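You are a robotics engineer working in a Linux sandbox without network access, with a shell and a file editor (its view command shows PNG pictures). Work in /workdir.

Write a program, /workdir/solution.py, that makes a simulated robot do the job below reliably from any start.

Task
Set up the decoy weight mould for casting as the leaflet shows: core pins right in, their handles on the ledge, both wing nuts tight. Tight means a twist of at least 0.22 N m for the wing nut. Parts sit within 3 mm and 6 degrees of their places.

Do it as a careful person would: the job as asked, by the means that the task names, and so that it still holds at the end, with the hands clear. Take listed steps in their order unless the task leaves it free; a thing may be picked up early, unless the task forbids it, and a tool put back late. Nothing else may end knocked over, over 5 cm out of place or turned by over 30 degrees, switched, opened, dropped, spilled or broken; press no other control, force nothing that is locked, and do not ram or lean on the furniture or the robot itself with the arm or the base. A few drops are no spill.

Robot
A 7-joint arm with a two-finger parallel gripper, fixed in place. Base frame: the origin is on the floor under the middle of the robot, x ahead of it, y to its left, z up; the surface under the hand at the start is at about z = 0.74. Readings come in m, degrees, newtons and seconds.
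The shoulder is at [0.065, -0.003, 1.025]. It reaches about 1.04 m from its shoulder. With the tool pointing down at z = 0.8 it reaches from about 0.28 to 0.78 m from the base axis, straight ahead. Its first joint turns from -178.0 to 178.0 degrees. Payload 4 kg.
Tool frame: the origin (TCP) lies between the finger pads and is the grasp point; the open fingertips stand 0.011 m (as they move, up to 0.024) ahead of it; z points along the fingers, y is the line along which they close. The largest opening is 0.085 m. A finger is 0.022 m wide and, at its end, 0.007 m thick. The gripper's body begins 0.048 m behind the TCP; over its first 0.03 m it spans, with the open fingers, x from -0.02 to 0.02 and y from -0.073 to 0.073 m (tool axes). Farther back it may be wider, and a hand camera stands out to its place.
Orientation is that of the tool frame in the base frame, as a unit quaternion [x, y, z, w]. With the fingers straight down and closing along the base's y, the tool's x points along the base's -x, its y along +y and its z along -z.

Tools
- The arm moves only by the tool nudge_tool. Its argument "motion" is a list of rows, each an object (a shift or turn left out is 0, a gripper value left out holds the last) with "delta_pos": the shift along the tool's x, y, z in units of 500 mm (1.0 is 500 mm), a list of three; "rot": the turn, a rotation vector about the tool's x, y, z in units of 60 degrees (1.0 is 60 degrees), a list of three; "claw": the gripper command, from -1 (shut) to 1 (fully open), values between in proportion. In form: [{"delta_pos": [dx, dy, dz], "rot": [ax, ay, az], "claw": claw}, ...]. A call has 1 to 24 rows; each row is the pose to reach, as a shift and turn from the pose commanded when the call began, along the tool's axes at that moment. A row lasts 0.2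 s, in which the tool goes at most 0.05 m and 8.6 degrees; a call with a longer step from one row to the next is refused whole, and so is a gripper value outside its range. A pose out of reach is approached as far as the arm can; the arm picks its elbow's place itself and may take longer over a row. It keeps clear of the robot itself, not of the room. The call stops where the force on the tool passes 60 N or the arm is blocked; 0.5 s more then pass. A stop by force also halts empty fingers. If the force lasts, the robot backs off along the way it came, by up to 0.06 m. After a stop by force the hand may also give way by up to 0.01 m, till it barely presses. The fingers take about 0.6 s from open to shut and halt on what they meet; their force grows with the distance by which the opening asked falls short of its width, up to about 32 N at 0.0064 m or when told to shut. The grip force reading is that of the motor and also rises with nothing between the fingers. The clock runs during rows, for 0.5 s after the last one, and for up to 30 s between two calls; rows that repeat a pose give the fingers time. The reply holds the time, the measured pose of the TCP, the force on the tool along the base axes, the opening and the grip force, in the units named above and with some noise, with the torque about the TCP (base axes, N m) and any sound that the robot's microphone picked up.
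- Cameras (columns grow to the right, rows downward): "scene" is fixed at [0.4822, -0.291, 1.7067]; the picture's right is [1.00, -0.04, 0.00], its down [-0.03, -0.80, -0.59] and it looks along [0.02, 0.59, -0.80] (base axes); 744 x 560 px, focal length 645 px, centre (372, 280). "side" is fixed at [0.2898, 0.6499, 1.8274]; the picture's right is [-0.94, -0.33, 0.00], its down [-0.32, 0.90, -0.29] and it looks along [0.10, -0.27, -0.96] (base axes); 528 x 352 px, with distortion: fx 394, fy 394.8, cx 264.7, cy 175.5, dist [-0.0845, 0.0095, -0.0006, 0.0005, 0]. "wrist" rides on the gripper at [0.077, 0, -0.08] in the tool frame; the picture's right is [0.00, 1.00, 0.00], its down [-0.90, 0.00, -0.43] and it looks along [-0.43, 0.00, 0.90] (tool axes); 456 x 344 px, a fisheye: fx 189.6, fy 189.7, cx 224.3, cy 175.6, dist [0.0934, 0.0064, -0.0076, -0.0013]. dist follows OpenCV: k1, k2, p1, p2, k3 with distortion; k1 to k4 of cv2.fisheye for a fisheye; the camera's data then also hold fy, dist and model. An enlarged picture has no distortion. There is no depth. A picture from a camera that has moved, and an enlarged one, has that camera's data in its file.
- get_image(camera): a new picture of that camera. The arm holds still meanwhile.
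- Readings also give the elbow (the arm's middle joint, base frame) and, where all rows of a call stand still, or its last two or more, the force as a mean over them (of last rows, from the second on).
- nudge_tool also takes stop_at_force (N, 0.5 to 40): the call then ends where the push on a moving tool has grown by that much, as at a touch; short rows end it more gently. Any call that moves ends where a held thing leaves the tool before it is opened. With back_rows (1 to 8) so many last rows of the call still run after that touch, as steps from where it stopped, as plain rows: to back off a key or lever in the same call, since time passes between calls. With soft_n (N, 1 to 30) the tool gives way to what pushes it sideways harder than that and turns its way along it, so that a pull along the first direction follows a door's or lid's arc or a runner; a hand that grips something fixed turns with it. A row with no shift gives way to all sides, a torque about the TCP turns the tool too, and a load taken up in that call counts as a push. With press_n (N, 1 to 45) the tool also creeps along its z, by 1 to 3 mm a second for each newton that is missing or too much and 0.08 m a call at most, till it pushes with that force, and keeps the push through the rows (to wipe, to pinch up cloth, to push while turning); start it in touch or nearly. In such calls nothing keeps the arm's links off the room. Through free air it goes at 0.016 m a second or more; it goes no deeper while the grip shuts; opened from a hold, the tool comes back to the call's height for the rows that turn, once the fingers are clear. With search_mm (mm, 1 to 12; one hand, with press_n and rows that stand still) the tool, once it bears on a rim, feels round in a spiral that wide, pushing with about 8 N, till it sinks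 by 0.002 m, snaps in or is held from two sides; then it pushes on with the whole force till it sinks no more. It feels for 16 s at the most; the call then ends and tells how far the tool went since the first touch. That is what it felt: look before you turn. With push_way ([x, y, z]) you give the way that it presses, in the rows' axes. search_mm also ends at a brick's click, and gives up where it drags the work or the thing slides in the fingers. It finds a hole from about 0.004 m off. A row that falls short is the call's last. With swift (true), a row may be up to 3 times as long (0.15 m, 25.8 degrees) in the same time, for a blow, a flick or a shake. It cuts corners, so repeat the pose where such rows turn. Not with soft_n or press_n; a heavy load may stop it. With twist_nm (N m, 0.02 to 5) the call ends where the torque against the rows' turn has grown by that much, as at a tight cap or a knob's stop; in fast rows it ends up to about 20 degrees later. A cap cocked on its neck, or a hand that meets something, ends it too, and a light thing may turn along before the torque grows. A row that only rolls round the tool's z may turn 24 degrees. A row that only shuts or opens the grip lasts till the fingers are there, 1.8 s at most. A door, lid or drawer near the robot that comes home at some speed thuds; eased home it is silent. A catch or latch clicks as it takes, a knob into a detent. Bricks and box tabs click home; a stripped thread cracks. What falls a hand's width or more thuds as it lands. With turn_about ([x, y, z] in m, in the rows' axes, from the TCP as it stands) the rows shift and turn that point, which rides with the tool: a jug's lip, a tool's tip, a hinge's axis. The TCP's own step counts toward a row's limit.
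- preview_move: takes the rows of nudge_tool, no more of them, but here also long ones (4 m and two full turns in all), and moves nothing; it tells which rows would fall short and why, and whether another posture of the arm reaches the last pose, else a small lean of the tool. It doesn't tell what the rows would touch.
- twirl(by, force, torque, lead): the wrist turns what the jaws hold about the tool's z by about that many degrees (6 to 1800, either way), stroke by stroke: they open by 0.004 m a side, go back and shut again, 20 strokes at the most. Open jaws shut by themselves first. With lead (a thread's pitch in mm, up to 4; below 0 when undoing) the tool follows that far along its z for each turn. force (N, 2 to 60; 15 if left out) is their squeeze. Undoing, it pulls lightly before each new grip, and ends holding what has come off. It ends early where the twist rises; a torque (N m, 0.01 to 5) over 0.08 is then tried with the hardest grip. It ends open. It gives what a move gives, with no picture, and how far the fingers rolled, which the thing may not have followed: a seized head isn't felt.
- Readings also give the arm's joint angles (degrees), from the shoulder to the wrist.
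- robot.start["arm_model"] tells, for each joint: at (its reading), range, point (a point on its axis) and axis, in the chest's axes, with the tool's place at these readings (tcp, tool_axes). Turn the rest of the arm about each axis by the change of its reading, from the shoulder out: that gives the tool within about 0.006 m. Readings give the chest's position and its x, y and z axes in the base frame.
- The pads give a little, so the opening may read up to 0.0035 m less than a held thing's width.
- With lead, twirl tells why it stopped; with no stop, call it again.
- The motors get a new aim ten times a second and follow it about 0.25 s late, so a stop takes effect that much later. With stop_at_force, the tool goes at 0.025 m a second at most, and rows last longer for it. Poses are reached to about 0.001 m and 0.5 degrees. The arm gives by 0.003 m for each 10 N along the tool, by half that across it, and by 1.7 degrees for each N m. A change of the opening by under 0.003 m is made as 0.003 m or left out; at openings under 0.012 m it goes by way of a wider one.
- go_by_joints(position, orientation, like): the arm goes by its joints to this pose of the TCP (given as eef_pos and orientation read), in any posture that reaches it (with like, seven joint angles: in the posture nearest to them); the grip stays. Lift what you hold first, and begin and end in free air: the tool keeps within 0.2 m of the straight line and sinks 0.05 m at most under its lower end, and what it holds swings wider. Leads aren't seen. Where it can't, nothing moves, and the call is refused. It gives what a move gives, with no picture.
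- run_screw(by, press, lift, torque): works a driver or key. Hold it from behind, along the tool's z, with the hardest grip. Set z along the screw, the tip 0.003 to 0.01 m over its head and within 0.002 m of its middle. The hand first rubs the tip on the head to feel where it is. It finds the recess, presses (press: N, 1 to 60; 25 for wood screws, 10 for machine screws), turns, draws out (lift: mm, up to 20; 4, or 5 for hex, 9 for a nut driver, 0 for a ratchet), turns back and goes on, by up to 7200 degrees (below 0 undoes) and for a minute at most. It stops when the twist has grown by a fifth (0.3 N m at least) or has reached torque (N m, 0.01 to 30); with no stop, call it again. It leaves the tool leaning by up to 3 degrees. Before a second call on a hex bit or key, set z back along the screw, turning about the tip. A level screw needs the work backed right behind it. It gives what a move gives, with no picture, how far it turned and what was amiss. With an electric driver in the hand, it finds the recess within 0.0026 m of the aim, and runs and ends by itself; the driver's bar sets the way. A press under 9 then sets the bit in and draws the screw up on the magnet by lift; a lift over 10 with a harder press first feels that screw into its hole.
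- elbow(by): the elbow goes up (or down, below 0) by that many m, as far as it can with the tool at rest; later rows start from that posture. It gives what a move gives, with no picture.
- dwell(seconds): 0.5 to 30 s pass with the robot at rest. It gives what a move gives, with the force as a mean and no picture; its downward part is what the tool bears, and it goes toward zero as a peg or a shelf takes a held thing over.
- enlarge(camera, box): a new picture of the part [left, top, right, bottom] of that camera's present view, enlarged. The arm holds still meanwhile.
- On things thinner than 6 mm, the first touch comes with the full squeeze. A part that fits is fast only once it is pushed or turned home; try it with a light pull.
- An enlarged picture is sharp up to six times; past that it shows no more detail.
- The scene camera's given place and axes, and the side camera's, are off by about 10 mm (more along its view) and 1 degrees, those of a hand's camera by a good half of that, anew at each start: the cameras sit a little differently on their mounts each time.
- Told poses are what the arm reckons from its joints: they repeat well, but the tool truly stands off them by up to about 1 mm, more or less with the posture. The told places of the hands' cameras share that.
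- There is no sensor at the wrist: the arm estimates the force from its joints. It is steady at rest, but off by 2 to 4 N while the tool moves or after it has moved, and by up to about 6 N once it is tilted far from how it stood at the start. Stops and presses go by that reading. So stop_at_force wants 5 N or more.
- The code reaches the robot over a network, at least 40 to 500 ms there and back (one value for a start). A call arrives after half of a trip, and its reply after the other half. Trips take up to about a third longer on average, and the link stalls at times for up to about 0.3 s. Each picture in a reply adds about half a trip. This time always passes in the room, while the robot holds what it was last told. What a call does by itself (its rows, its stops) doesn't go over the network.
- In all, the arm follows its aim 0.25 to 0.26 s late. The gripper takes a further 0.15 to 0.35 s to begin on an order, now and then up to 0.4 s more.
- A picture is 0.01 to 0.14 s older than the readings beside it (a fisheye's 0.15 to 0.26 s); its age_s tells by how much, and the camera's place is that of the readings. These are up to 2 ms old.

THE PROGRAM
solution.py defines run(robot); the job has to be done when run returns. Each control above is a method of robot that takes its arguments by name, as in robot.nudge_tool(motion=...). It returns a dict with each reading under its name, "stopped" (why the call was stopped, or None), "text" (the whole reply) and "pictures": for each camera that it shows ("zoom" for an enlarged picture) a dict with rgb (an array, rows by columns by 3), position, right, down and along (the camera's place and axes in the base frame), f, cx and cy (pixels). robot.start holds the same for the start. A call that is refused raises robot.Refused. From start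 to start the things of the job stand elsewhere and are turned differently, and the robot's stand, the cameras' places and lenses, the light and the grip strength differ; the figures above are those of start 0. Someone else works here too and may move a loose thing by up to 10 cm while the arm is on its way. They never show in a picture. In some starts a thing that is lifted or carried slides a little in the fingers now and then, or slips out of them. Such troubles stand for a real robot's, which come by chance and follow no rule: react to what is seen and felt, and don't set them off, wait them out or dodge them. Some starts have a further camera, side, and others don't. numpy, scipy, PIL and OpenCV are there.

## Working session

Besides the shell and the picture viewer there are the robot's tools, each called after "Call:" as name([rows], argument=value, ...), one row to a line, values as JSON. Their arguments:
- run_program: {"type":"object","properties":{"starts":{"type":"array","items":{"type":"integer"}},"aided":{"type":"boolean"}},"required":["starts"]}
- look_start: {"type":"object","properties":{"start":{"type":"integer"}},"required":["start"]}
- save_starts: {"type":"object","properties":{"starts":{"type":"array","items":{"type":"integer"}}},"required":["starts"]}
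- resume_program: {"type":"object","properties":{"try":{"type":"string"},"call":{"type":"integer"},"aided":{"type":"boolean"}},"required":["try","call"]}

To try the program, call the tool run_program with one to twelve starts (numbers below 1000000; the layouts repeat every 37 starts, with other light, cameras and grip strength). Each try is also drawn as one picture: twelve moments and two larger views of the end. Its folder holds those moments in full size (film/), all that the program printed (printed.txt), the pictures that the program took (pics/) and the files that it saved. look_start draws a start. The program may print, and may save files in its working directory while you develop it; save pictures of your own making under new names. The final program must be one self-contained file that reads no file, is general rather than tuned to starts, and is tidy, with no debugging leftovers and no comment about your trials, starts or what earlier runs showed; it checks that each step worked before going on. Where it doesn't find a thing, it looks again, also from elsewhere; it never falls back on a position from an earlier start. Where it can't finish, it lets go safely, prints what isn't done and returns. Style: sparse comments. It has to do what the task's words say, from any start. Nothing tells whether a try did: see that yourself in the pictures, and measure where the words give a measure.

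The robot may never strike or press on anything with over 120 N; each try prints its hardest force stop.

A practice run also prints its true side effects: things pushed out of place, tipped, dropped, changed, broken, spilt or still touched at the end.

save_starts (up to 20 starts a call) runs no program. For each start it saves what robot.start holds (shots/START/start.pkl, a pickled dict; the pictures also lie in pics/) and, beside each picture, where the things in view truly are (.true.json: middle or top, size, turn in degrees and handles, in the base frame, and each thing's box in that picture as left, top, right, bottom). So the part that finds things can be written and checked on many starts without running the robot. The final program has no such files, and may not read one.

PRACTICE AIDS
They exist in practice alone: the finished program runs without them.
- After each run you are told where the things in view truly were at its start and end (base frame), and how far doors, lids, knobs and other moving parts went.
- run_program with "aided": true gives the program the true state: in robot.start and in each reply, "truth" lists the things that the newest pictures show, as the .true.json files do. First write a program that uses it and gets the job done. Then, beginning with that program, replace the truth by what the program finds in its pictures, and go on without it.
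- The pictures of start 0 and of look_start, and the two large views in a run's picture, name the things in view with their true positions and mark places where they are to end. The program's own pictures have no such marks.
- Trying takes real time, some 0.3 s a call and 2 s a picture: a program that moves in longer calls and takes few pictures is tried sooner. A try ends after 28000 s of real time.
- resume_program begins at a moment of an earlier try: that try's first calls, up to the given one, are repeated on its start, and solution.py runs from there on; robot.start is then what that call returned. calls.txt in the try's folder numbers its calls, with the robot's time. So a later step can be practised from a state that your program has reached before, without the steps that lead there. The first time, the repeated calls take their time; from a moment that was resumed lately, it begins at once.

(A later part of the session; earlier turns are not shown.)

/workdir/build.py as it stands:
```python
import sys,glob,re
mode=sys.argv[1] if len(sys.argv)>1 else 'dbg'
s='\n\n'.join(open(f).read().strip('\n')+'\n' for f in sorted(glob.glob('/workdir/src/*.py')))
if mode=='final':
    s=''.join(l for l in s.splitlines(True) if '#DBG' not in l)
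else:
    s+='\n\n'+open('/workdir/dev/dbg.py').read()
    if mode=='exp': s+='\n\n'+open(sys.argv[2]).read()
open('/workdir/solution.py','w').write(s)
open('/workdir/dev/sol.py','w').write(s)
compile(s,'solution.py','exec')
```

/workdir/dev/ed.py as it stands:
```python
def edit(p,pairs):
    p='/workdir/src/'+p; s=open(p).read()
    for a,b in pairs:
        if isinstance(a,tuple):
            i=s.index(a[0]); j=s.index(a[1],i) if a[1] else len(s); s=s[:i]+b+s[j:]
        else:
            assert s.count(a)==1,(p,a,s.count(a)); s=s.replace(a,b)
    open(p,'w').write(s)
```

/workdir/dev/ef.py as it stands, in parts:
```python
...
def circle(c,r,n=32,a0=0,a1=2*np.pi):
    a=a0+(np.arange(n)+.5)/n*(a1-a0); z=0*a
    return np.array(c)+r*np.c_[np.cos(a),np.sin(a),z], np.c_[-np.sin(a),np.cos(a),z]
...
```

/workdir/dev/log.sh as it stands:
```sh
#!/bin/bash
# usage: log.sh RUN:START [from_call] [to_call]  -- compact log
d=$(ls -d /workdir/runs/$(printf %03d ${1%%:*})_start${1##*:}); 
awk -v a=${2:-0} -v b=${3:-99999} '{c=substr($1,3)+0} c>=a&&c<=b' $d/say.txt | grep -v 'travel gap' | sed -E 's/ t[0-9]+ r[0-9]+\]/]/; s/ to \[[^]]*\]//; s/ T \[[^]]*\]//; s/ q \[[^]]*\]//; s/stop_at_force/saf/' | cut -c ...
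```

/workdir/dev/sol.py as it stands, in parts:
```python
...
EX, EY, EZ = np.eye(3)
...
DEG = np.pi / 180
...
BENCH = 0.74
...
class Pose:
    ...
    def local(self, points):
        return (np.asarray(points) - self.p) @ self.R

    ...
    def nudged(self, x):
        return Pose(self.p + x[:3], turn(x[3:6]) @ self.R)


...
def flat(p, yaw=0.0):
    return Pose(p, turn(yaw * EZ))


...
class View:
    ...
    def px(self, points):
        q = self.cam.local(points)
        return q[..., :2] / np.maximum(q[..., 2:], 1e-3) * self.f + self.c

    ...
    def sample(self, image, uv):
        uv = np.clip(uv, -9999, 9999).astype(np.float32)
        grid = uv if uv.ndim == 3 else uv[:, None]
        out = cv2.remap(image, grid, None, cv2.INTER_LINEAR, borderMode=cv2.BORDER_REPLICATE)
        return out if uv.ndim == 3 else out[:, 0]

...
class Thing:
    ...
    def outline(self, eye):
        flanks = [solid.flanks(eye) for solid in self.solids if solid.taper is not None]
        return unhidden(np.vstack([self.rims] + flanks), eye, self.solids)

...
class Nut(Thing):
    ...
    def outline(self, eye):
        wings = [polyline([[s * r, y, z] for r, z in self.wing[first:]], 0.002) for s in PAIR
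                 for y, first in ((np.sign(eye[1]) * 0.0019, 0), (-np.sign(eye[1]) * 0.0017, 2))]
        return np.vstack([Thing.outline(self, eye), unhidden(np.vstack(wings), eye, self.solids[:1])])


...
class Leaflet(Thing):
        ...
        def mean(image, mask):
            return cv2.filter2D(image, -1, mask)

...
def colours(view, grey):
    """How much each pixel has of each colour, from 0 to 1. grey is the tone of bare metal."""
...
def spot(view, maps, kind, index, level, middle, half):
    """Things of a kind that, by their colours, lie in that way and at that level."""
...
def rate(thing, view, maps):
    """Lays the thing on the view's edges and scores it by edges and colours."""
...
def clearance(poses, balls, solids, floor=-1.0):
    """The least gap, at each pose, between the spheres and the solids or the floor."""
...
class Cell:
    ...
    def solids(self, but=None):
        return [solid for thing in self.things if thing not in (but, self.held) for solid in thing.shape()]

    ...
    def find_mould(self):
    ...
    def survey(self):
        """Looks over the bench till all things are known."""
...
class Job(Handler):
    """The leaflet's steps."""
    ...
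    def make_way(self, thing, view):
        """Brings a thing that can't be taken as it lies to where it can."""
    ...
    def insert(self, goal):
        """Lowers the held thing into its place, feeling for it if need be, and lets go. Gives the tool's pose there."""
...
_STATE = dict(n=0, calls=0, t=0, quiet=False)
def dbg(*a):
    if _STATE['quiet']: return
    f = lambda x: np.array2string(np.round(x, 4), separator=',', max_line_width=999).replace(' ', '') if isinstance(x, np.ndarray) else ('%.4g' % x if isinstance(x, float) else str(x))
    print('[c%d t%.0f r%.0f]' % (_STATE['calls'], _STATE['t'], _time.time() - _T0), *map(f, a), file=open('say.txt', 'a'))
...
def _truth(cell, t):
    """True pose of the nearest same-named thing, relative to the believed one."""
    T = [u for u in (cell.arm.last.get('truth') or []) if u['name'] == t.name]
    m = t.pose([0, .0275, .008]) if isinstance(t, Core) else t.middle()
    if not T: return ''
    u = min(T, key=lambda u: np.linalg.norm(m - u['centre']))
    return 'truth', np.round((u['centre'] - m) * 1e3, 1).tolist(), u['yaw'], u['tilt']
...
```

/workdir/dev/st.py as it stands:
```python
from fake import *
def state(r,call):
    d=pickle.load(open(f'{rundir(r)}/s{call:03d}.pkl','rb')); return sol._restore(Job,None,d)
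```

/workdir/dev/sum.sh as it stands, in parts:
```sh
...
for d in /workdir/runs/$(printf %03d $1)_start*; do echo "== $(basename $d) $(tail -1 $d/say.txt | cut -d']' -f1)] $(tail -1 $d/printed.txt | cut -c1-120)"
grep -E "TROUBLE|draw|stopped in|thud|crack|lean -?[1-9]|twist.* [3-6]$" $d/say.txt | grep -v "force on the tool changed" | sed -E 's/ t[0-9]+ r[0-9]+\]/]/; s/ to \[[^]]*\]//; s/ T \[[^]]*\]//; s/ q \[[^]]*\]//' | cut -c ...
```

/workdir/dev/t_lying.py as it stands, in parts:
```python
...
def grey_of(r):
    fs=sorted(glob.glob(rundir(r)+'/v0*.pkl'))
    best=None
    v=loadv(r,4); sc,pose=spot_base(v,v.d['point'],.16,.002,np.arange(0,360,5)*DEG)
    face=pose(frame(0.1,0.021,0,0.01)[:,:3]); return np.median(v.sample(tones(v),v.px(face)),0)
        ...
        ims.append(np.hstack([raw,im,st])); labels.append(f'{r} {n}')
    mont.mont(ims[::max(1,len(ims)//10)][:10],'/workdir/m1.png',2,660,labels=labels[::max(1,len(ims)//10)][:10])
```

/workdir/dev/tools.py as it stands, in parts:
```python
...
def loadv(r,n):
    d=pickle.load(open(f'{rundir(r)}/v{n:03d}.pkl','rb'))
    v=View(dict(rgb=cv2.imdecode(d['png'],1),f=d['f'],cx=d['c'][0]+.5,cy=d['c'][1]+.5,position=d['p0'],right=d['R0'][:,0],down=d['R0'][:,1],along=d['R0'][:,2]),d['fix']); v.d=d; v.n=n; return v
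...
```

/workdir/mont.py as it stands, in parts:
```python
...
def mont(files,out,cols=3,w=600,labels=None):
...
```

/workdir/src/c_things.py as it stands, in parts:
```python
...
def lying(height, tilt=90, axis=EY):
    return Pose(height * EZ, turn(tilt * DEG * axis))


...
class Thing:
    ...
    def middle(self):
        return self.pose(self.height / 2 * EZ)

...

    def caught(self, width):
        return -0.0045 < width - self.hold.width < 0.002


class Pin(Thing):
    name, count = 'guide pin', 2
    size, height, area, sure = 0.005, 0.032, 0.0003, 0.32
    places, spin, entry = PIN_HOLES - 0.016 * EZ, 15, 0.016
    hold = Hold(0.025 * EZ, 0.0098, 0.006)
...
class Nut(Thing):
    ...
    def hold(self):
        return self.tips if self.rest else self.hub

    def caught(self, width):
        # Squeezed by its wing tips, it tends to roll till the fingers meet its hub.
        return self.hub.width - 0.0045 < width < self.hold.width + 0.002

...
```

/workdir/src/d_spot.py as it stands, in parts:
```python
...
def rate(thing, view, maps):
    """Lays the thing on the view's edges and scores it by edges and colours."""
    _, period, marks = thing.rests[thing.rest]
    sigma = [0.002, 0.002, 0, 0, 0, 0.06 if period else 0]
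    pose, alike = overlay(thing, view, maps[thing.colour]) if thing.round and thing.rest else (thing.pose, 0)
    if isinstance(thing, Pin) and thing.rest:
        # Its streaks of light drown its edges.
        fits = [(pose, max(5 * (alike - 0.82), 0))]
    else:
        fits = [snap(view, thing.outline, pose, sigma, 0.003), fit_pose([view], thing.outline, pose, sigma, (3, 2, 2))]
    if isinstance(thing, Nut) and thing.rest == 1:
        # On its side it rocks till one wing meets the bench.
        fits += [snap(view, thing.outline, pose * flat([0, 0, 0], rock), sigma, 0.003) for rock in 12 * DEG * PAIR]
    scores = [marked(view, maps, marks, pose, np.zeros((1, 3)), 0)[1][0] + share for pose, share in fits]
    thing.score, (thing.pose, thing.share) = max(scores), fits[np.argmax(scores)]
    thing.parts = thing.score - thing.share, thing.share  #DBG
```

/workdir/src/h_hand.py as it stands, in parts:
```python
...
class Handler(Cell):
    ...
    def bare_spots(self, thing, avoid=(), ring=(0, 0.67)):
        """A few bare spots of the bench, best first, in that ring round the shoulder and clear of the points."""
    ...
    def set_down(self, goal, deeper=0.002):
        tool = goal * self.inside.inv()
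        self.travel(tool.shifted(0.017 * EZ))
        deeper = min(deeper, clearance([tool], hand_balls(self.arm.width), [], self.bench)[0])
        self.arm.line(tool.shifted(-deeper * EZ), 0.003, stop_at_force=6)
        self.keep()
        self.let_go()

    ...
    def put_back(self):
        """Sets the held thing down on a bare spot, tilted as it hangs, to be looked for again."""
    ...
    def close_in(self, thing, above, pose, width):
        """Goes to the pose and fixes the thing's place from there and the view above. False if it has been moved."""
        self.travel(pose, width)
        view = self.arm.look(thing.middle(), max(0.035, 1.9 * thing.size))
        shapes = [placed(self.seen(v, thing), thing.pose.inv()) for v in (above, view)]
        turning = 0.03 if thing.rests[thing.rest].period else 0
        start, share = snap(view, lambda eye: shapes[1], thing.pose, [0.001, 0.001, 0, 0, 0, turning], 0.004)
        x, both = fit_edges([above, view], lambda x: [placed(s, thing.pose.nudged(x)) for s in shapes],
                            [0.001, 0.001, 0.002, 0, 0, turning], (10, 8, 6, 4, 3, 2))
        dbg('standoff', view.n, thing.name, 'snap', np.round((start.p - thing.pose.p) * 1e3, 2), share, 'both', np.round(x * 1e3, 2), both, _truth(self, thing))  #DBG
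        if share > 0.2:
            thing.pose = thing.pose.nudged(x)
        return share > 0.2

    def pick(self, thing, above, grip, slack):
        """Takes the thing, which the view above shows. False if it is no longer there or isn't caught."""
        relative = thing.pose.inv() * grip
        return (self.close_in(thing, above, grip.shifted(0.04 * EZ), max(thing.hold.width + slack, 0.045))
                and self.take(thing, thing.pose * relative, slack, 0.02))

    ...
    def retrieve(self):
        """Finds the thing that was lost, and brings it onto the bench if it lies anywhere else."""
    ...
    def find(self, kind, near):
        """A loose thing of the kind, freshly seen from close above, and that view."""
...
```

```bash
cd /workdir && W=200 dev/log.sh 32:227 283 312 | grep -vE "rows|elbow" | head -24; cat src/b_view.py | sed -n 60,149p
```

```text
[c288] TOPPLED guide pin True
[c290] scan 56 [('guide pin', 1, [0.89, 0.47], [102.9, 39.9, -11.2])]
[c292] scan 57 [('pin block', 0, [1.0, 0.82], [0.6, -2.7, 0.4]), ('guide pin', 1, [0.95, 0.52], [102.8, 39.5, -11.2])]
[c294] scan 58 [('guide pin', 1, [0.9, 0.52], [104.0, 40.1, -11.2])]
[c294] STATE guide pin 0 rest 1 ('truth', [-2.0, 0.9, 0.2], 12.0, 90)
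[c294] plan guide pin lean 13 slack 0.018 cost 4.813
[c296] standoff 59 guide pin snap [2.2,1.85,0.] 0.09621 both [-0.84,-0.08,-0.15,0.,0.,24.76] 0.254 ('truth', [-2.0, 0.9, 0.2], 12.0, 90)
[c299] scan 60 [('guide pin', 1, [0.93, 0.57], [103.8, 40.0, -11.2])]
[c299] STATE guide pin 1 rest 1 ('truth', [-1.8, 1.0, 0.2], 12.0, 90)
[c299] plan guide pin lean 18 slack 0.018 cost 2.966
[c301] standoff 61 guide pin snap [2.25,1.06,0.] 0.1807 both [-0.39,0.04,1.31,0.,0.,7.8] 0.2352 ('truth', [-1.8, 1.0, 0.2], 12.0, 90)
[c303] scan 62 [('guide pin', 1, [0.95, 0.53], [104.0, 40.0, -11.2])]
[c303] STATE guide pin 2 rest 1 ('truth', [-2.0, 1.0, 0.2], 12.0, 90)
[c303] plan guide pin lean 18 slack 0.018 cost 3.324
[c305] standoff 63 guide pin snap [2.19,0.87,0.] 0.1325 both [-0.3,0.26,0.56,0.,0.,27.11] 0.3683 ('truth', [-2.0, 1.0, 0.2], 12.0, 90)
[c307] scan 64 [('guide pin', 1, [0.91, 0.53], [103.9, 40.2, -11.2])]
[c307] STATE guide pin 3 rest 1 ('truth', [-1.9, 0.8, 0.2], 12.0, 90)
[c307] plan guide pin lean 8 slack 0.018 cost 5.106
[c309] standoff 65 guide pin snap [-0.66,-0.03,0.] 0.2114 both [-0.55,-0.17,0.43,0.,0.,5.53] 0.2384 ('truth', [-1.9, 0.8, 0.2], 12.0, 90)
[c312] gripped 0.0096 off [-0.87,1.01,-0.27]

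    def __init__(self, view, middle, half, step):
        n = int(half / step)
        self.step, self.corner = step, np.array(middle) - [n * step, n * step, 0]
        x, y = np.meshgrid(np.arange(2 * n + 1), np.arange(2 * n + 1))
        self.view, self.uv = view, view.px(self.point(x, y))
        self.seen = view.inside(self.uv)

    def point(self, column, row):
        return self.corner + self.step * np.stack([column, row, 0 * row], -1)

    def of(self, image):
        return self.view.sample(image, self.uv)


# An outline is an array of rows: a point on an edge, then the edge's direction.
def arc(centre, r, n=32, start=0.0, end=2 * np.pi, ry=None):
    a = start + (np.arange(n) + 0.5) / n * (end - start)
    ry = r if ry is None else ry
    return np.c_[centre + np.c_[r * np.cos(a), ry * np.sin(a), 0 * a], -r * np.sin(a), ry * np.cos(a), 0 * a]


def segment(a, b, n=12):
    a, b = np.array(a, float), np.array(b, float)
    return np.c_[a + np.outer((np.arange(n) + 0.5) / n, b - a), np.tile(b - a, (n, 1))]


def placed(outline, pose):
    return np.c_[pose(outline[:, :3]), outline[:, 3:] @ pose.R.T]


def traced(view, outline):
    uv = view.px(outline[:, :3])
    along = view.px(outline[:, :3] + 1e-3 * outline[:, 3:]) - uv
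    along /= np.linalg.norm(along, axis=1, keepdims=True) + 1e-12
    return uv, np.c_[along[:, 1], -along[:, 0]]


def fit_edges(views, outlines, sigma, spans=(8, 6, 4, 3, 2, 2), start=None):
    """Finds x so that outlines(x), one per view, lie on edges. Gives x and the share that does."""
    sigma = np.array(sigma, float)
    x = np.zeros(len(sigma)) if start is None else np.array(start, float)
    free = np.nonzero(sigma)[0]
    for span in spans:
        traces = [traced(v, o) for v, o in zip(views, outlines(x))]
        found = [v.seek(uv, normal, span) for v, (uv, normal) in zip(views, traces)]
        visible = np.concatenate([v.inside(uv, 2) for v, (uv, _) in zip(views, traces)])
        uv, normal = (np.vstack(a) for a in zip(*traces))
        offset, strength = (np.concatenate(a) for a in zip(*found))
        J = np.zeros((len(uv), len(free)))
        for column, i in enumerate(free):
            moved = np.vstack([v.px(o[:, :3]) for v, o in zip(views, outlines(x + 1e-5 * np.eye(len(x))[i]))])
            J[:, column] = ((moved - uv) * normal).sum(1) * sigma[i] / 1e-5
        trust, rest = np.clip(strength / 4 - 0.75, 0, 1), offset
        for k in range(6):
            w = trust / (1 + (rest / max(0.5, 0.5 * span * 0.7 ** k)) ** 2) ** 2
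            step = np.linalg.solve(J.T @ (J * w[:, None]) + np.eye(len(free)),
                                   J.T @ (w * offset) - x[free] / sigma[free])
            rest = offset - J @ step
        x[free] += step * sigma[free]
    outlines(x)
    return x, float((trust * (np.abs(rest) < 1.2)).sum() / max(visible.sum(), 0.3 * len(visible)))


def fit_pose(views, outline, pose, sigma, spans=(8, 6, 4, 3, 2, 2)):
    """outline(eye) gives a thing's edges, in its own frame, as seen from the point eye."""
    shapes = [outline(pose.local(v.cam.p)) for v in views]
    x, share = fit_edges(views, lambda x: [placed(s, pose.nudged(x)) for s in shapes], sigma, spans)
    return pose.nudged(x), share


def slide(view, outline, span):
    """The shift in pixels, up to span each way, that lays an outline best on edges."""
    uv, normal = traced(view, outline)
    gx, gy = (cv2.Sobel(view.edges, -1, *d, scale=0.125) for d in ((1, 0), (0, 1)))
    votes = np.zeros((2 * span + 1, 2 * span + 1), np.float32)
    for centre, (nx, ny) in zip(uv[view.inside(uv)], normal[view.inside(uv)]):
        a, b = (cv2.getRectSubPix(g[..., 1].copy(), votes.shape, tuple(centre)) for g in (gx, gy))
        votes += np.minimum(np.abs(a * nx + b * ny), 8)
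    return np.array(cv2.minMaxLoc(cv2.GaussianBlur(votes, (0, 0), 1.5))[3]) - span


def snap(view, outline, pose, sigma, reach):
    """Like fit_pose, for a thing that may be as far as reach (m) from the pose, at the same height."""
    edges = placed(outline(pose.local(view.cam.p)), pose)
    if not len(edges):
        return pose, 0.0
    middle = edges[:, :3].mean(0)
    shift = slide(view, edges, int(reach * view.f / np.linalg.norm(middle - view.cam.p)) + 2)
    return fit_pose([view], outline, pose.shifted(view.hit(view.px(middle) + shift, middle[2]) - middle), sigma)
```

```bash
cd /workdir && python3 - <<'E'
import sys; sys.path.insert(0,'dev')
from ed import edit
edit('h_hand.py',[
("""            thing.pose = thing.pose.nudged(x)
        return share > 0.2
""","""            thing.pose = thing.pose.nudged(x)
        return share > 0.2 or thing.glints
"""),
])
edit('d_spot.py',[
("""    if isinstance(thing, Pin) and thing.rest:
        # Its streaks of light drown its edges.
""","""    if thing.glints:
"""),
])
edit('c_things.py',[
("""    def caught(self, width):
        return -0.0045 < width - self.hold.width < 0.002
""","""    def caught(self, width):
        return -0.0045 < width - self.hold.width < 0.002

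    @property
    def glints(self):
        \"\"\"Whether streaks of light drown its edges.\"\"\"
        return isinstance(self, Pin) and self.rest > 0
"""),
])
E
cat > dev/e_right.py <<'E'
def run(robot):
    job = Job(robot)
    job.find_mould(); job.survey()
    g = np.random.default_rng(int(robot.start['pictures']['wrist']['f'] * 100))
    _STATE['budget'] = 900
    def topple(kind, thing, view):
        if kind is Nut: thing.hub, thing.axis = Nut.tips, 1
        plan = None
        spots = job.bare_spots(thing, (), (0.55, 0.7) if kind is Nut else (0.4, 0.68))
        for k in g.permutation(len(spots)):
            tilt = lying(0.022, 66, EX) if kind is Nut else lying(0.008, 30, EX)
            goals = [flat(spots[k], y * DEG) * tilt for y in g.permutation(np.arange(0, 360, 15))[:24 if kind is Nut else 2]]
            balls = np.vstack([s.balls() for s in thing.solids])
            goals = [q for q, gap in zip(goals, clearance(goals, balls, job.solids(thing))) if gap > 0.035]
            plan = job.plan(thing, goals, 0.03, 0, 9 * DEG) if goals else None
            if plan: break
        try:
            if plan and job.pick(thing, view, *plan[:2]):
                job.set_down(plan[2])
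        finally:
            if kind is Nut: del thing.hub, thing.axis
        dbg('TOPPLED', kind.name, bool(plan))
    for kind in (Pin, Nut, Cup, Nut, Pin, Cup, Nut, Pin, Cup, Nut, Nut, Pin):
        if _STATE['calls'] > 520: break
        near = job.base.pose.p
        try:
            thing, view = job.find(kind, near)
            if not thing.rest: topple(kind, thing, view)
            near = thing.middle()
            for attempt in range(7):
                thing.score = max(thing.score, 1.4)
                thing, view = job.find(kind, near)
                dbg('STATE', kind.name, attempt, 'rest', thing.rest, _truth(job, thing))
                if not thing.rest: break
                job.make_way(thing, view)
                near = thing.middle()
        except Trouble as t:
            dbg('TROUBLE', t)
            if job.held is not None: job.put_back()
            if job.lost is not None: job.retrieve()
E
python3 build.py exp dev/e_right.py && echo built
```

```text
built
```

Call:
run_program(starts=[227,228,232,240,222], aided=true)

```text
start 227: the program ran to its end; ended at 1261 s after 564 calls; force stops 0; side effects: none; picture: runs/033_start227/film.png
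truly, at the start (base frame, m): guide pin middle [0.315, 0.512, 0.76], turned -45.0 degrees; guide pin middle [0.373, 0.381, 0.756], turned -4.0 degrees; core pin middle [0.18, 0.447, 0.748], turned 144.0 degrees; pouring cup middle [0.138, 0.538, 0.755], turned -96.0 degrees; core pin middle [0.177, 0.377, 0.748], turned -44.0 degrees; pouring cup middle [0.616, 0.351, 0.755], turned -166.0 degrees; core pin middle [0.253, 0.328, 0.748], turned -42.0 degrees; pouring cup middle [0.33, 0.653, 0.755], turned 22.0 degrees; core pin middle [0.36, 0.167, 0.748], turned -126.0 degrees; pouring cup middle [0.316, 0.433, 0.755], turned -72.0 degrees; mould top middle [0.723, 0.036, 0.751], turned 152.0 degrees; brass collar middle [0.557, 0.088, 0.744], turned 22.0 degrees; brass collar middle [0.513, 0.143, 0.744], turned 16.0 degrees; wing nut middle [0.477, 0.025, 0.75], turned -122.0 degrees; wing nut middle [0.686, -0.085, 0.75], turned 174.0 degrees; pin block middle [0.366, 0.492, 0.746], turned -45.0 degrees
truly, at the end (base frame, m): guide pin middle [0.209, 0.541, 0.756], turned 23.0 degrees; guide pin middle [0.659, 0.151, 0.756], turned -76.0 degrees; core pin middle [0.18, 0.447, 0.748], turned 144.0 degrees; pouring cup middle [0.138, 0.538, 0.755], turned -96.0 degrees; core pin middle [0.177, 0.377, 0.748], turned -44.0 degrees; pouring cup middle [0.479, 0.061, 0.755], turned 16.0 degrees; core pin middle [0.253, 0.328, 0.748], turned -42.0 degrees; pouring cup middle [0.33, 0.653, 0.755], turned 22.0 degrees; core pin middle [0.364, 0.162, 0.748], turned -126.0 degrees; pouring cup middle [0.316, 0.433, 0.755], turned -72.0 degrees; mould top middle [0.723, 0.036, 0.751], turned 152.0 degrees; brass collar middle [0.557, 0.088, 0.744], turned 22.0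 degrees; brass collar middle [0.513, 0.143, 0.744], turned 16.0 degrees; wing nut middle [0.726, -0.176, 0.75], turned -31.0 degrees; wing nut middle [0.686, -0.085, 0.75], turned 174.0 degrees; decoy weight mould leaflet middle [0.679, 0.483, 0.873], turned -44.0 degrees

start 228: the program ran to its end; ended at 1497 s after 686 calls; force stops 0; side effects: none; picture: runs/033_start228/film.png
truly, at the start (base frame, m): guide pin middle [0.644, 0.378, 0.76], turned -87.0 degrees; guide pin middle [0.541, 0.218, 0.756], turned 60.0 degrees; core pin middle [0.459, 0.38, 0.748], turned -128.0 degrees; pouring cup middle [0.52, 0.019, 0.755], turned -2.0 degrees; core pin middle [0.501, 0.319, 0.748], turned 92.0 degrees; pouring cup middle [0.756, 0.009, 0.755], turned -21.0 degrees; core pin middle [0.465, 0.263, 0.748], turned -81.0 degrees; pouring cup middle [0.731, 0.13, 0.755], turned -141.0 degrees; core pin middle [0.471, 0.121, 0.748], turned -110.0 degrees; pouring cup middle [0.667, 0.157, 0.755], turned 45.0 degrees; mould top middle [0.604, -0.172, 0.751], turned -169.0 degrees; brass collar middle [0.77, -0.272, 0.744], turned -29.0 degrees; brass collar middle [0.681, -0.408, 0.744], turned -72.0 degrees; wing nut middle [0.408, -0.048, 0.75], turned 35.0 degrees; wing nut middle [0.434, -0.136, 0.75], turned -171.0 degrees
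truly, at the end (base frame, m): guide pin middle [0.644, 0.378, 0.76], turned -87.0 degrees; guide pin middle [0.553, -0.291, 0.745], turned -52.0 degrees; core pin middle [0.459, 0.38, 0.748], turned -128.0 degrees; pouring cup middle [0.631, -0.271, 0.755], turned -4.0 degrees; core pin middle [0.501, 0.319, 0.748], turned 92.0 degrees; pouring cup middle [0.571, 0.269, 0.755], turned -172.0 degrees; core pin middle [0.465, 0.263, 0.748], turned -81.0 degrees; pouring cup middle [0.731, 0.13, 0.755], turned -141.0 degrees; core pin middle [0.471, 0.121, 0.748], turned -110.0 degrees; pouring cup middle [0.481, -0.364, 0.755], turned -176.0 degrees; mould top middle [0.604, -0.172, 0.751], turned -169.0 degrees; brass collar middle [0.77, -0.272, 0.744], turned -29.0 degrees; brass collar middle [0.681, -0.408, 0.744], turned -72.0 degrees; wing nut middle [0.575, 0.206, 0.75], turned -45.0 degrees; wing nut middle [0.434, -0.136, 0.75], turned -171.0 degrees; decoy weight mould leaflet middle [0.893, -0.02, 0.873], turned -89.0 degrees

start 232: the program ran to its end; ended at 741 s after 328 calls; force stops 0; side effects: none; picture: runs/033_start232/film.png
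truly, at the start (base frame, m): guide pin middle [0.296, 0.603, 0.76], turned -44.0 degrees; guide pin middle [0.368, 0.533, 0.76], turned -44.0 degrees; core pin middle [0.144, 0.543, 0.748], turned 41.0 degrees; pouring cup middle [0.236, 0.583, 0.755], turned -142.0 degrees; core pin middle [0.217, 0.44, 0.748], turned 131.0 degrees; pouring cup middle [0.533, 0.491, 0.755], turned 151.0 degrees; core pin middle [0.3, 0.447, 0.748], turned -45.0 degrees; pouring cup middle [0.3, 0.387, 0.755], turned 136.0 degrees; core pin middle [0.441, 0.257, 0.748], turned -60.0 degrees; pouring cup middle [0.308, 0.334, 0.755], turned 52.0 degrees; mould top middle [0.756, 0.151, 0.751], turned 31.0 degrees; brass collar middle [0.735, -0.064, 0.744], turned -166.0 degrees; brass collar middle [0.34, 0.247, 0.744], turned -152.0 degrees; wing nut middle [0.498, 0.204, 0.75], turned -86.0 degrees; wing nut middle [0.569, 0.1, 0.75], turned 6.0 degrees; pin block middle [0.347, 0.584, 0.746], turned -44.0 degrees
truly, at the end (base frame, m): guide pin middle [0.296, 0.603, 0.76], turned -44.0 degrees; guide pin middle [0.527, 0.227, 0.745], turned 97.0 degrees; core pin middle [0.144, 0.543, 0.748], turned 41.0 degrees; pouring cup middle [0.236, 0.583, 0.755], turned -142.0 degrees; core pin middle [0.217, 0.44, 0.748], turned 131.0 degrees; pouring cup middle [0.483, 0.114, 0.751], turned -40.0 degrees; core pin middle [0.3, 0.447, 0.748], turned -45.0 degrees; pouring cup middle [0.3, 0.387, 0.755], turned 136.0 degrees; core pin middle [0.441, 0.257, 0.748], turned -60.0 degrees; pouring cup middle [0.634, 0.101, 0.755], turned -177.0 degrees; mould top middle [0.756, 0.151, 0.751], turned 31.0 degrees; brass collar middle [0.735, -0.064, 0.744], turned -166.0 degrees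; brass collar middle [0.34, 0.247, 0.744], turned -152.0 degrees; wing nut middle [0.498, 0.204, 0.75], turned -86.0 degrees; wing nut middle [0.569, 0.1, 0.75], turned 6.0 degrees; decoy weight mould leaflet middle [0.755, 0.526, 0.873], turned -56.0 degrees

start 240: the program ran to its end; ended at 1078 s after 522 calls; force stops 0; side effects: none; picture: runs/033_start240/film.png
truly, at the start (base frame, m): guide pin middle [0.507, 0.211, 0.76], turned -75.0 degrees; guide pin middle [0.412, -0.11, 0.756], turned 116.0 degrees; core pin middle [0.392, 0.337, 0.748], turned 46.0 degrees; pouring cup middle [0.388, 0.221, 0.755], turned -153.0 degrees; core pin middle [0.411, 0.153, 0.748], turned -90.0 degrees; pouring cup middle [0.562, 0.331, 0.755], turned 53.0 degrees; core pin middle [0.399, 0.107, 0.748], turned -86.0 degrees; pouring cup middle [0.578, -0.18, 0.755], turned -47.0 degrees; core pin middle [0.313, -0.038, 0.748], turned 173.0 degrees; pouring cup middle [0.318, 0.273, 0.755], turned -4.0 degrees; mould top middle [0.611, -0.463, 0.751], turned 79.0 degrees; brass collar middle [0.51, -0.428, 0.744], turned 48.0 degrees; brass collar middle [0.413, -0.33, 0.744], turned 32.0 degrees; wing nut middle [0.333, -0.257, 0.75], turned 66.0 degrees; wing nut middle [0.39, -0.438, 0.75], turned -102.0 degrees; pin block middle [0.541, 0.168, 0.746], turned -75.0 degrees
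truly, at the end (base frame, m): guide pin middle [0.507, 0.211, 0.76], turned -75.0 degrees; guide pin middle [0.513, -0.331, 0.756], turned 114.0 degrees; core pin middle [0.392, 0.337, 0.748], turned 46.0 degrees; pouring cup middle [0.388, 0.221, 0.755], turned -153.0 degrees; core pin middle [0.411, 0.153, 0.748], turned -90.0 degrees; pouring cup middle [0.562, 0.331, 0.755], turned 53.0 degrees; core pin middle [0.399, 0.107, 0.748], turned -86.0 degrees; pouring cup middle [0.456, -0.393, 0.755], turned -175.0 degrees; core pin middle [0.313, -0.038, 0.748], turned 173.0 degrees; pouring cup middle [0.318, 0.273, 0.755], turned -4.0 degrees; mould top middle [0.611, -0.463, 0.751], turned 79.0 degrees; brass collar middle [0.51, -0.428, 0.744], turned 48.0 degrees; brass collar middle [0.413, -0.33, 0.744], turned 32.0 degrees; wing nut middle [0.333, -0.257, 0.75], turned 66.0 degrees; wing nut middle [0.39, -0.438, 0.75], turned -102.0 degrees; decoy weight mould leaflet middle [0.771, -0.019, 0.873], turned -81.0 degrees

start 222: the program ran to its end; ended at 765 s after 369 calls; force stops 0; side effects: none; picture: runs/033_start222/film.png
truly, at the start (base frame, m): guide pin middle [0.295, 0.581, 0.76], turned -44.0 degrees; guide pin middle [0.367, 0.511, 0.76], turned -44.0 degrees; core pin middle [0.169, 0.59, 0.748], turned 38.0 degrees; pouring cup middle [0.463, 0.556, 0.755], turned 3.0 degrees; core pin middle [0.227, 0.51, 0.748], turned 173.0 degrees; pouring cup middle [0.526, 0.652, 0.755], turned -75.0 degrees; core pin middle [0.27, 0.417, 0.748], turned 137.0 degrees; pouring cup middle [0.605, 0.422, 0.755], turned -33.0 degrees; core pin middle [0.312, 0.344, 0.748], turned -45.0 degrees; pouring cup middle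 [0.363, 0.697, 0.755], turned -158.0 degrees; mould top middle [0.839, 0.154, 0.751], turned 109.0 degrees; brass collar middle [0.66, 0.397, 0.744], turned -163.0 degrees; brass collar middle [0.557, 0.098, 0.744], turned -126.0 degrees; wing nut middle [0.583, 0.164, 0.75], turned -171.0 degrees; wing nut middle [0.645, 0.014, 0.75], turned 89.0 degrees
truly, at the end (base frame, m): guide pin middle [0.296, 0.581, 0.76], turned -43.0 degrees; guide pin middle [0.692, 0.207, 0.756], turned -78.0 degrees; core pin middle [0.169, 0.59, 0.748], turned 38.0 degrees; pouring cup middle [0.604, 0.177, 0.755], turned 154.0 degrees; core pin middle [0.227, 0.51, 0.748], turned 173.0 degrees; pouring cup middle [0.526, 0.652, 0.755], turned -75.0 degrees; core pin middle [0.27, 0.417, 0.748], turned 137.0 degrees; pouring cup middle [0.272, 0.509, 0.755], turned 134.0 degrees; core pin middle [0.312, 0.344, 0.748], turned -45.0 degrees; pouring cup middle [0.363, 0.697, 0.755], turned -158.0 degrees; mould top middle [0.839, 0.154, 0.751], turned 109.0 degrees; brass collar middle [0.66, 0.397, 0.744], turned -163.0 degrees; brass collar middle [0.557, 0.098, 0.744], turned -126.0 degrees; wing nut middle [0.481, 0.164, 0.75], turned -71.0 degrees; wing nut middle [0.645, 0.014, 0.75], turned 89.0 degrees; decoy weight mould leaflet middle [0.768, 0.507, 0.873], turned -49.0 degrees
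```

```bash
cd /workdir; for s in 227 228 232 240 222; do echo "== $s $(tail -1 runs/033_start$s/printed.txt | cut -c1-100)"; grep -E "STATE|TOPPLED|TROUBLE|gather|leant on|plain posture|stopped in" runs/033_start$s/say.txt | grep -v "force on the tool changed" | sed -E 's/ t[0-9]+ r[0-9]+\]/]/; s/\(.truth., \[[^]]*\], [-0-9.]+, /tilt /; s/ to \[.* q / /; s/STATE //; s/guide pin/pin/; s/pouring cup/cup/; s/wing nut/nut/; s/TOPPLED/TOP/' | cut -c1-75 | tr '\n' ' ' | cut -c1-2600; echo; done
```

```text
== 227 
[c1] plain posture [37.5,16.1,-2.8,88.6,0.9,75.4,-0.7] [c46] TOP pin True [c49] gather pin width 0.006414 z 3.553e-15 lean 0 slack 0.02 [c63] pin 0 rest 1 tilt 90) [c68] rows 3  [-14,65,74,-11] stopped in row 2: the held thing left the too [c72] pin 1 rest 1 tilt 90) [c86] pin 2 rest 0 tilt 180) [c102] TOP nut True [c105] nut 0 rest 1 tilt 96) [c121] nut 1 rest 1 tilt 96) [c137] nut 2 rest 1 tilt 96) [c152] nut 3 rest 0 tilt 0) [c165] TOP cup True [c167] cup 0 rest 1 tilt 84) [c182] cup 1 rest 0 tilt 0) [c198] TOP nut True [c201] nut 0 rest 2 tilt 123) [c213] nut 1 rest 1 tilt 96) [c223] nut 2 rest 1 tilt 96) [c242] nut 3 rest 1 tilt 96) [c259] nut 4 rest 0 tilt 0) [c272] TOP pin True [c275] pin 0 rest 1 tilt 90) [c292] pin 1 rest 0 tilt 0) [c305] TOP cup True [c308] cup 0 rest 1 tilt 84) [c322] cup 1 rest 0 tilt 0) [c338] TOP nut True [c341] nut 0 rest 2 tilt 123) [c353] nut 1 rest 1 tilt 96) [c369] nut 2 rest 1 tilt 96) [c385] nut 3 rest 1 tilt 96) [c399] nut 4 rest 0 tilt 0) [c412] TOP pin True [c414] pin 0 rest 1 tilt 90) [c430] pin 1 rest 0 tilt 0) [c443] TOP cup True [c445] cup 0 rest 0 tilt 0) [c461] TOP nut True [c464] nut 0 rest 2 tilt 123) [c477] nut 1 rest 1 tilt 96) [c492] nut 2 rest 0 tilt 0) [c507] TOP nut True [c510] nut 0 rest 1 tilt 96) [c519] nut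 1 rest 0 tilt 0) [c533] TOP pin True [c536] gather pin width 0.006284 z 3.109e-15 lean -4 slack 0.02 [c549] pin 0 rest 1 tilt 90) [c564] pin 1 rest 0 tilt 180) 

== 228 
[c1] plain posture [-20.3,15.8,2.9,89.,-0.7,75.1,0.6] [c47] TOP pin True [c50] pin 0 rest 1 tilt 90) [c62] gather pin width 0.007026 z -6.994e-15 lean 0 slack 0.02 [c75] pin 1 rest 1 tilt 90) [c88] gather pin width 0.005984 z -6.55e-15 lean 0 slack 0.02 [c102] pin 2 rest 1 tilt 90) [c114] pin 3 rest 1 tilt 90) [c128] pin 4 rest 0 tilt 180) [c144] TOP nut True [c147] nut 0 rest 1 tilt 96) [c165] nut 1 rest 1 tilt 96) [c179] nut 2 rest 0 tilt 0) [c192] TOP cup True [c194] cup 0 rest 1 tilt 84) [c210] cup 1 rest 0 tilt 0) [c212] TOP nut False [c214] nut 0 rest 0 tilt 0) [c226] TOP pin True [c228] pin 0 rest 1 tilt 90) [c243] pin 1 rest 0 tilt 0) [c256] TOP cup True [c258] cup 0 rest 1 tilt 84) [c273] cup 1 rest 0 tilt 0) [c275] TOP nut False [c277] nut 0 rest 0 tilt 0) [c289] TOP pin True [c291] pin 0 rest 1 tilt 90) [c304] gather pin width 0.006286 z -6.55e-15 lean 0 slack 0.02 [c318] pin 1 rest 1 tilt 90) [c331] gather pin width 0.006183 z -6.439e-15 lean 0 slack 0.02 [c345] pin 2 rest 1 tilt 90) [c358] gather pin width 0.006155 z -6.55e-15 lean 0 slack 0.02 [c372] pin 3 rest 1 tilt 90) [c384] gather pin width 0.006997 z -6.772e-15 lean 0 slack 0.02 [c397] pin 4 rest 1 tilt 90) [c410] gather pin width 0.006329 z -6.661e-15 lean 0 slack 0.02 [c424] pin 5 rest 1 tilt 90) [c437] gather pin width 0.006171 z -6.439e-15 lean 0 slack 0.02 [c450] pin 6 rest 1 tilt 90) [c474] TOP cup True [c477] cup 0 rest 1 tilt 75) [c492] cup 1 rest 0 tilt 0) [c494] TOP nut False [c496] nut 0 rest 0 tilt 0) [c498] TOP nut False [c500] nut 0 rest 0 tilt 0) [c502] gather pin width 0.005829 z -6.328e-15 lean 0 slack 0.02 [c517] pin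 0 rest 1 tilt 90) [c530] gather pin width 0.006122 z -6.328e-15 lean 0 slack 0.02 [c543] pin 1 rest 1 tilt 90) [c555] gather pin width 0.007673 z -6.106e-15 lean 0 slack 0.02 [c568] pin 2 rest 1 tilt 90) [c581] gather pin width 0.006074 z -6.328e-15 lean 0 slack 0.02 [c595] pin 3 rest 1 tilt 90) [c608] gather pin width 0.006048 z -6.328e-15 lean 0 slack 0.02 [c622] pin 4 rest 1 tilt 90) [c635] gather pin width 0.005996 z -6.328e-15 lean 0 slack 0.02 [c649] pin 5 rest 1 tilt 90) [c662] gather pin width 0.006019 z -6.217e-15 lean 0 slack 0.02 [c676] pin 6 rest 1 tilt 90) 

== 232 
[c1] plain posture [73.2,15.9,0.5,88.9,-0.3,75.1,0.7] [c47] TOP pin True [c50] pin 0 rest 1 tilt 90) [c60] pin 1 rest 1 tilt 90) [c74] pin 2 rest 0 tilt 180) [c76] TOP nut False [c78] nut 0 rest 0 tilt 0) [c91] TOP cup True [c94] gather cup width 0.02489 z -1.177e-14 lean 0 slack 0.02 [c108] gather cup width 0.02483 z -1.31e-14 lean 0 slack 0.02 [c121] gather cup width 0.02491 z -1.299e-14 lean 0 slack 0.02 [c134] gather cup width 0.02484 z -1.299e-14 lean 0 slack 0.02 [c147] cup 0 rest 1 tilt 75) [c159] gather cup width 0.02579 z -1.377e-14 lean 0 slack 0.02 [c173] gather cup width 0.02595 z -1.366e-14 lean 0 slack 0.02 [c186] gather cup width 0.02541 z -1.377e-14 lean 0 slack 0.02 [c191] rows 11 {'stop_at_force': 20} [-14,106,39,-8] stopped in row 11: the [c193] TROUBLE a cup slipped out of the fingers [c197] TOP nut False [c199] nut 0 rest 0 tilt 0) [c212] TOP pin True [c214] pin 0 rest 1 tilt 90) [c228] pin 1 rest 0 tilt 0) [c241] TOP cup True [c244] cup 0 rest 1 tilt 84) [c253] rows 14  [-22,130,-40,24] stopped in row 9: the held thing left the  [c255] TROUBLE a cup slipped out of the fingers [c258] plain posture [18.9,15.7,4.5,89.1,-1.1,75.,1.3] [c262] TOP nut False [c264] nut 0 rest 0 tilt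 0) [c276] TOP pin True [c279] pin 0 rest 1 tilt 90) [c293] pin 1 rest 0 tilt 180) [c302] rows 23  [7,69,62,40] stopped in row 10: the held thing left the too [c304] TROUBLE a cup slipped out of the fingers [c308] TOP nut False [c310] nut 0 rest 0 tilt 0) [c312] TOP nut False [c314] nut 0 rest 0 tilt 0) [c324] rows 24  [9,113,7,-13] stopped in row 16: the held thing left the to [c326] TROUBLE a pin slipped out of the fingers 

== 240 
[c1] plain posture [40.4,16.,-1.6,88.8,0.4,75.2,-0.3] [c65] TOP pin True [c67] gather pin width 0.007062 z -3.553e-15 lean 0 slack 0.02 [c80] pin 0 rest 1 tilt 90) [c93] pin 1 rest 1 tilt 90) [c106] gather pin width 0.006527 z -3.775e-15 lean -4 slack 0.02 [c120] pin 2 rest 1 tilt 90) [c132] gather pin width 0.006459 z -4.108e-15 lean 0 slack 0.02 [c145] pin 3 rest 1 tilt 90) [c158] gather pin width 0.006953 z -3.997e-15 lean -4 slack 0.02 [c172] pin 4 rest 1 tilt 90) [c185] gather pin width 0.006737 z -4.108e-15 lean 0 slack 0.02 [c199] pin 5 rest 1 tilt 90) [c212] gather pin width 0.006562 z -3.775e-15 lean 0 slack 0.02 [c226] pin 6 rest 1 tilt 90) [c239] TOP nut False [c241] nut 0 rest 0 tilt 0) [c255] TOP cup True [c257] cup 0 rest 0 tilt 0) [c259] TOP nut False [c261] nut 0 rest 0 tilt 0) [c263] gather pin width 0.007128 z -4.108e-15 lean 0 slack 0.02 [c278] pin 0 rest 1 tilt 90) [c290] gather pin width 0.006697 z -4.108e-15 lean 0 slack 0.02 [c304] pin 1 rest 1 tilt 90) [c317] gather pin width 0.006933 z -4.108e-15 lean 0 slack 0.02 [c331] pin 2 rest 1 tilt 90) [c344] gather pin width 0.006599 z -3.886e-15 lean 0 slack 0.02 [c349] rows 11 {'stop_at_force': 20} [31,80,57,-52] stopped in row 9: the h [c351] TROUBLE a pin slipped out of the fingers [c367] TOP cup True [c369] cup 0 rest 1 tilt 84) [c383] cup 1 rest 0 tilt 0) [c385] TOP nut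 False [c387] nut 0 rest 0 tilt 0) [c389] gather pin width 0.006443 z -3.886e-15 lean 0 slack 0.02 [c404] pin 0 rest 1 tilt 90) [c417] gather pin width 0.007123 z -3.997e-15 lean 0 slack 0.02 [c430] pin 1 rest 1 tilt 90) [c437] rows 21  [-16,81,50,23] stopped in row 6: the held thing left the to [c439] TROUBLE a pin slipped out of the fingers [c454] TOP cup True [c456] cup 0 rest 0 tilt 0) [c458] TOP nut False [c460] nut 0 rest 0 tilt 0) [c462] TOP nut False [c464] nut 0 rest 0 tilt 0) [c468] pin 0 rest 1 tilt 90) [c481] gather pin width 0.006648 z -4.108e-15 lean 0 slack 0.02 [c495] pin 1 rest 1 tilt 90) [c508] pin 2 rest 1 tilt 90) [c522] pin 3 rest 0 tilt 0) 

== 222 
[c1] plain posture [32.,16.,-2.8,88.7,0.9,75.2,-0.8] [c49] TOP pin True [c52] gather pin width 0.008664 z 5.329e-15 lean 0 slack 0.02 [c66] pin 0 rest 1 tilt 90) [c79] pin 1 rest 1 tilt 90) [c93] pin 2 rest 1 tilt 90) [c106] pin 3 rest 1 tilt 90) [c115] rows 15  [3,75,44,3] stopped in row 2: the held thing left the tool  [c117] TROUBLE a pin slipped out of the fingers [c132] TOP nut True [c135] nut 0 rest 1 tilt 96) [c140] rows 3  [8,87,44,-1] stopped in row 3: the held thing left the tool  [c148] nut 1 rest 0 tilt 0) [c161] TOP cup True [c164] cup 0 rest 1 tilt 84) [c172] cup 1 rest 1 tilt 84) [c186] cup 2 rest 0 tilt 0) [c188] TOP nut False [c190] nut 0 rest 0 tilt 0) [c194] pin 0 rest 1 tilt 90) [c206] pin 1 rest 1 tilt 90) [c222] pin 2 rest 0 tilt 0) [c235] TOP cup True [c238] cup 0 rest 1 tilt 84) [c254] cup 1 rest 0 tilt 0) [c256] TOP nut False [c258] nut 0 rest 0 tilt 0) [c270] TOP pin True [c272] pin 0 rest 1 tilt 90) [c286] pin 1 rest 0 tilt 180) [c299] TOP cup True [c302] cup 0 rest 1 tilt 76) [c308] cup 1 rest 1 tilt 76) [c323] cup 2 rest 0 tilt 0) [c325] TOP nut False [c327] nut 0 rest 0 tilt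 0) [c329] TOP nut False [c331] nut 0 rest 0 tilt 0) [c343] TOP pin True [c345] pin 0 rest 1 tilt 90) [c354] pin 1 rest 1 tilt 90) [c369] pin 2 rest 0 tilt 0) 
```

```bash
cd /workdir && W=170 dev/log.sh 33:228 289 332 | grep -E "scan|plan|patch|gather|standoff" | sed -E "s/\('(core pin|pouring cup|brass collar|wing nut|mould top|pin block)'[^)]*\),? ?//g"; echo; W=170 dev/log.sh 33:240 104 146 | grep -E "scan|plan|patch|gather|standoff" | sed -E "s/\('(core pin|pouring cup|brass collar|wing nut|mould top|pin block)'[^)]*\),? ?//g"
cd dev; cat > t_lying3.py <<'E'
from t_lying import *
kind={'nut':Nut,'pin':Pin,'cup':Cup}[sys.argv[1]]; ims=[]; labels=[]; G={}
for a in sys.argv[2:]:
    r,ns=a.split('/'); G[r]=grey_of(r)
    for n in map(int,ns.split(',')):
        v=loadv(r,n); maps=colours(v,G[r]); p=v.d['point']
        T=[t for k in range(1,len(kind.rests)) for t in spot(v,maps,kind,k,BENCH,p,.03)]
        for t in T: rate(t,v,maps)
        t=max(T,key=lambda t:t.score) if T else None
        m=t.middle() if t else p
        c=v.px(m); s=int(.028*v.f/np.linalg.norm(v.cam.p-m)); Z=170/(2*s)
        M=np.c_[np.eye(2)*Z,85-c*Z]; im=cv2.warpAffine(v.rgb,M,(170,170),flags=cv2.INTER_CUBIC); raw=im.copy()
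        if t:
            print(r,n,t.rest,np.round(t.parts,2),[round(float(v.sample(maps[c],v.px(t.pose(P[:,:3]))).mean()),2) for c,P in kind.rests[t.rest].marks])
            for col,P in kind.rests[t.rest].marks:
                for u in v.px(t.pose(P[:,:3]))*Z+M[:,2]: cv2.circle(im,tuple(np.round(u).astype(int)),2,(255,0,0) if col[0]=='-' else (0,255,0),-1)
            for u in v.px(t.pose(t.outline(t.pose.local(v.cam.p))[:,:3]))*Z+M[:,2]: cv2.circle(im,tuple(np.round(u).astype(int)),1,(0,120,255),-1)
        st=np.repeat((255*cv2.warpAffine(maps[kind.colour],M,(170,170)))[...,None],3,2).astype(np.uint8)
        ims.append(np.hstack([raw,im,st])); labels.append(f'{r} {n}')
mont.mont(ims,'/workdir/m1.png',3,510,labels=labels)
E
```

```text
[c291] scan 60 [('guide pin', 1, [1.0, 0.53], [17.7, -523.0, -11.2])]
[c291] plan guide pin lean 0 slack 0.018 cost 1.348
[c293] standoff 61 guide pin snap [0.66,-0.55,0.] 0.442 both [0.62,-0.51,-0.06,0.,0.,-5.62] 0.486 ('truth', [0.3, -1.0, 0.2], -133.0, 90)
[c304] scan 62 [('guide pin', 1, [1.0, 0.35], [10.3, -506.4, -11.2])]
[c304] patch 62 guide pin 197 [0.5523,-0.2884,0.7479]
[c304] gather guide pin width 0.006286 z -6.55e-15 lean 0 slack 0.02
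[c316] scan 63 [('guide pin', 1, [1.0, 0.57], [0.7, -514.5, -11.2])]
[c318] scan 64 [('guide pin', 1, [1.0, 0.55], [1.2, -514.4, -11.2])]
[c318] plan guide pin lean 0 slack 0.018 cost 1.34
[c320] standoff 65 guide pin snap [0.14,0.07,0.] 0.5185 both [2.000e-01,1.000e-02,1.700e-01,0.000e+00,0.000e+00,-2.503e+01] 0.5142 ('truth', [-0.2, -0.6, 0.2], 55.0, 90)
[c331] scan 66 [('guide pin', 1, [1.0, 0.36], [11.3, -508.5, -11.2])]
[c331] patch 66 guide pin 191 [0.5533,-0.2904,0.7479]
[c331] gather guide pin width 0.006183 z -6.439e-15 lean 0 slack 0.02

[c106] scan 32 [('guide pin', 1, [1.0, 0.33], [95.7, -236.9, -11.5])]
[c106] patch 32 guide pin 197 [0.5086,-0.3471,0.7476]
[c106] gather guide pin width 0.006527 z -3.775e-15 lean -4 slack 0.02
[c118] scan 33 [('guide pin', 1, [1.0, 0.71], [97.6, -219.8, -11
[c120] scan 34 [('guide pin', 1, [1.0, 0.7], [97.1, -219.5, -11.5])]
[c120] plan guide pin lean 0 slack 0.018 cost 1.341
[c122] standoff 35 guide pin snap [0.86,-0.27,0.] 0.3309 both [0.59,-0.07,-0.67,0.,0.,-22.65] 0.3519 ('truth', [0.9, -0.5, 0.5], 55.0, 90)
[c132] scan 36 [('guide pin', 1, [1.0, 0.31], [93.1, -236.0, -11.5])]
[c132] patch 36 guide pin 196 [0.5059,-0.3461,0.7476]
[c132] gather guide pin width 0.006459 z -4.108e-15 lean 0 slack 0.02
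[c143] scan 37 [('guide pin', 1, [1.0, 0.68], [95.8, -219.4, -11
[c145] scan 38 [('guide pin', 1, [1.0, 0.66], [96.7, -219.5, -11.5])]
[c145] plan guide pin lean 0 slack 0.018 cost 1.341
```

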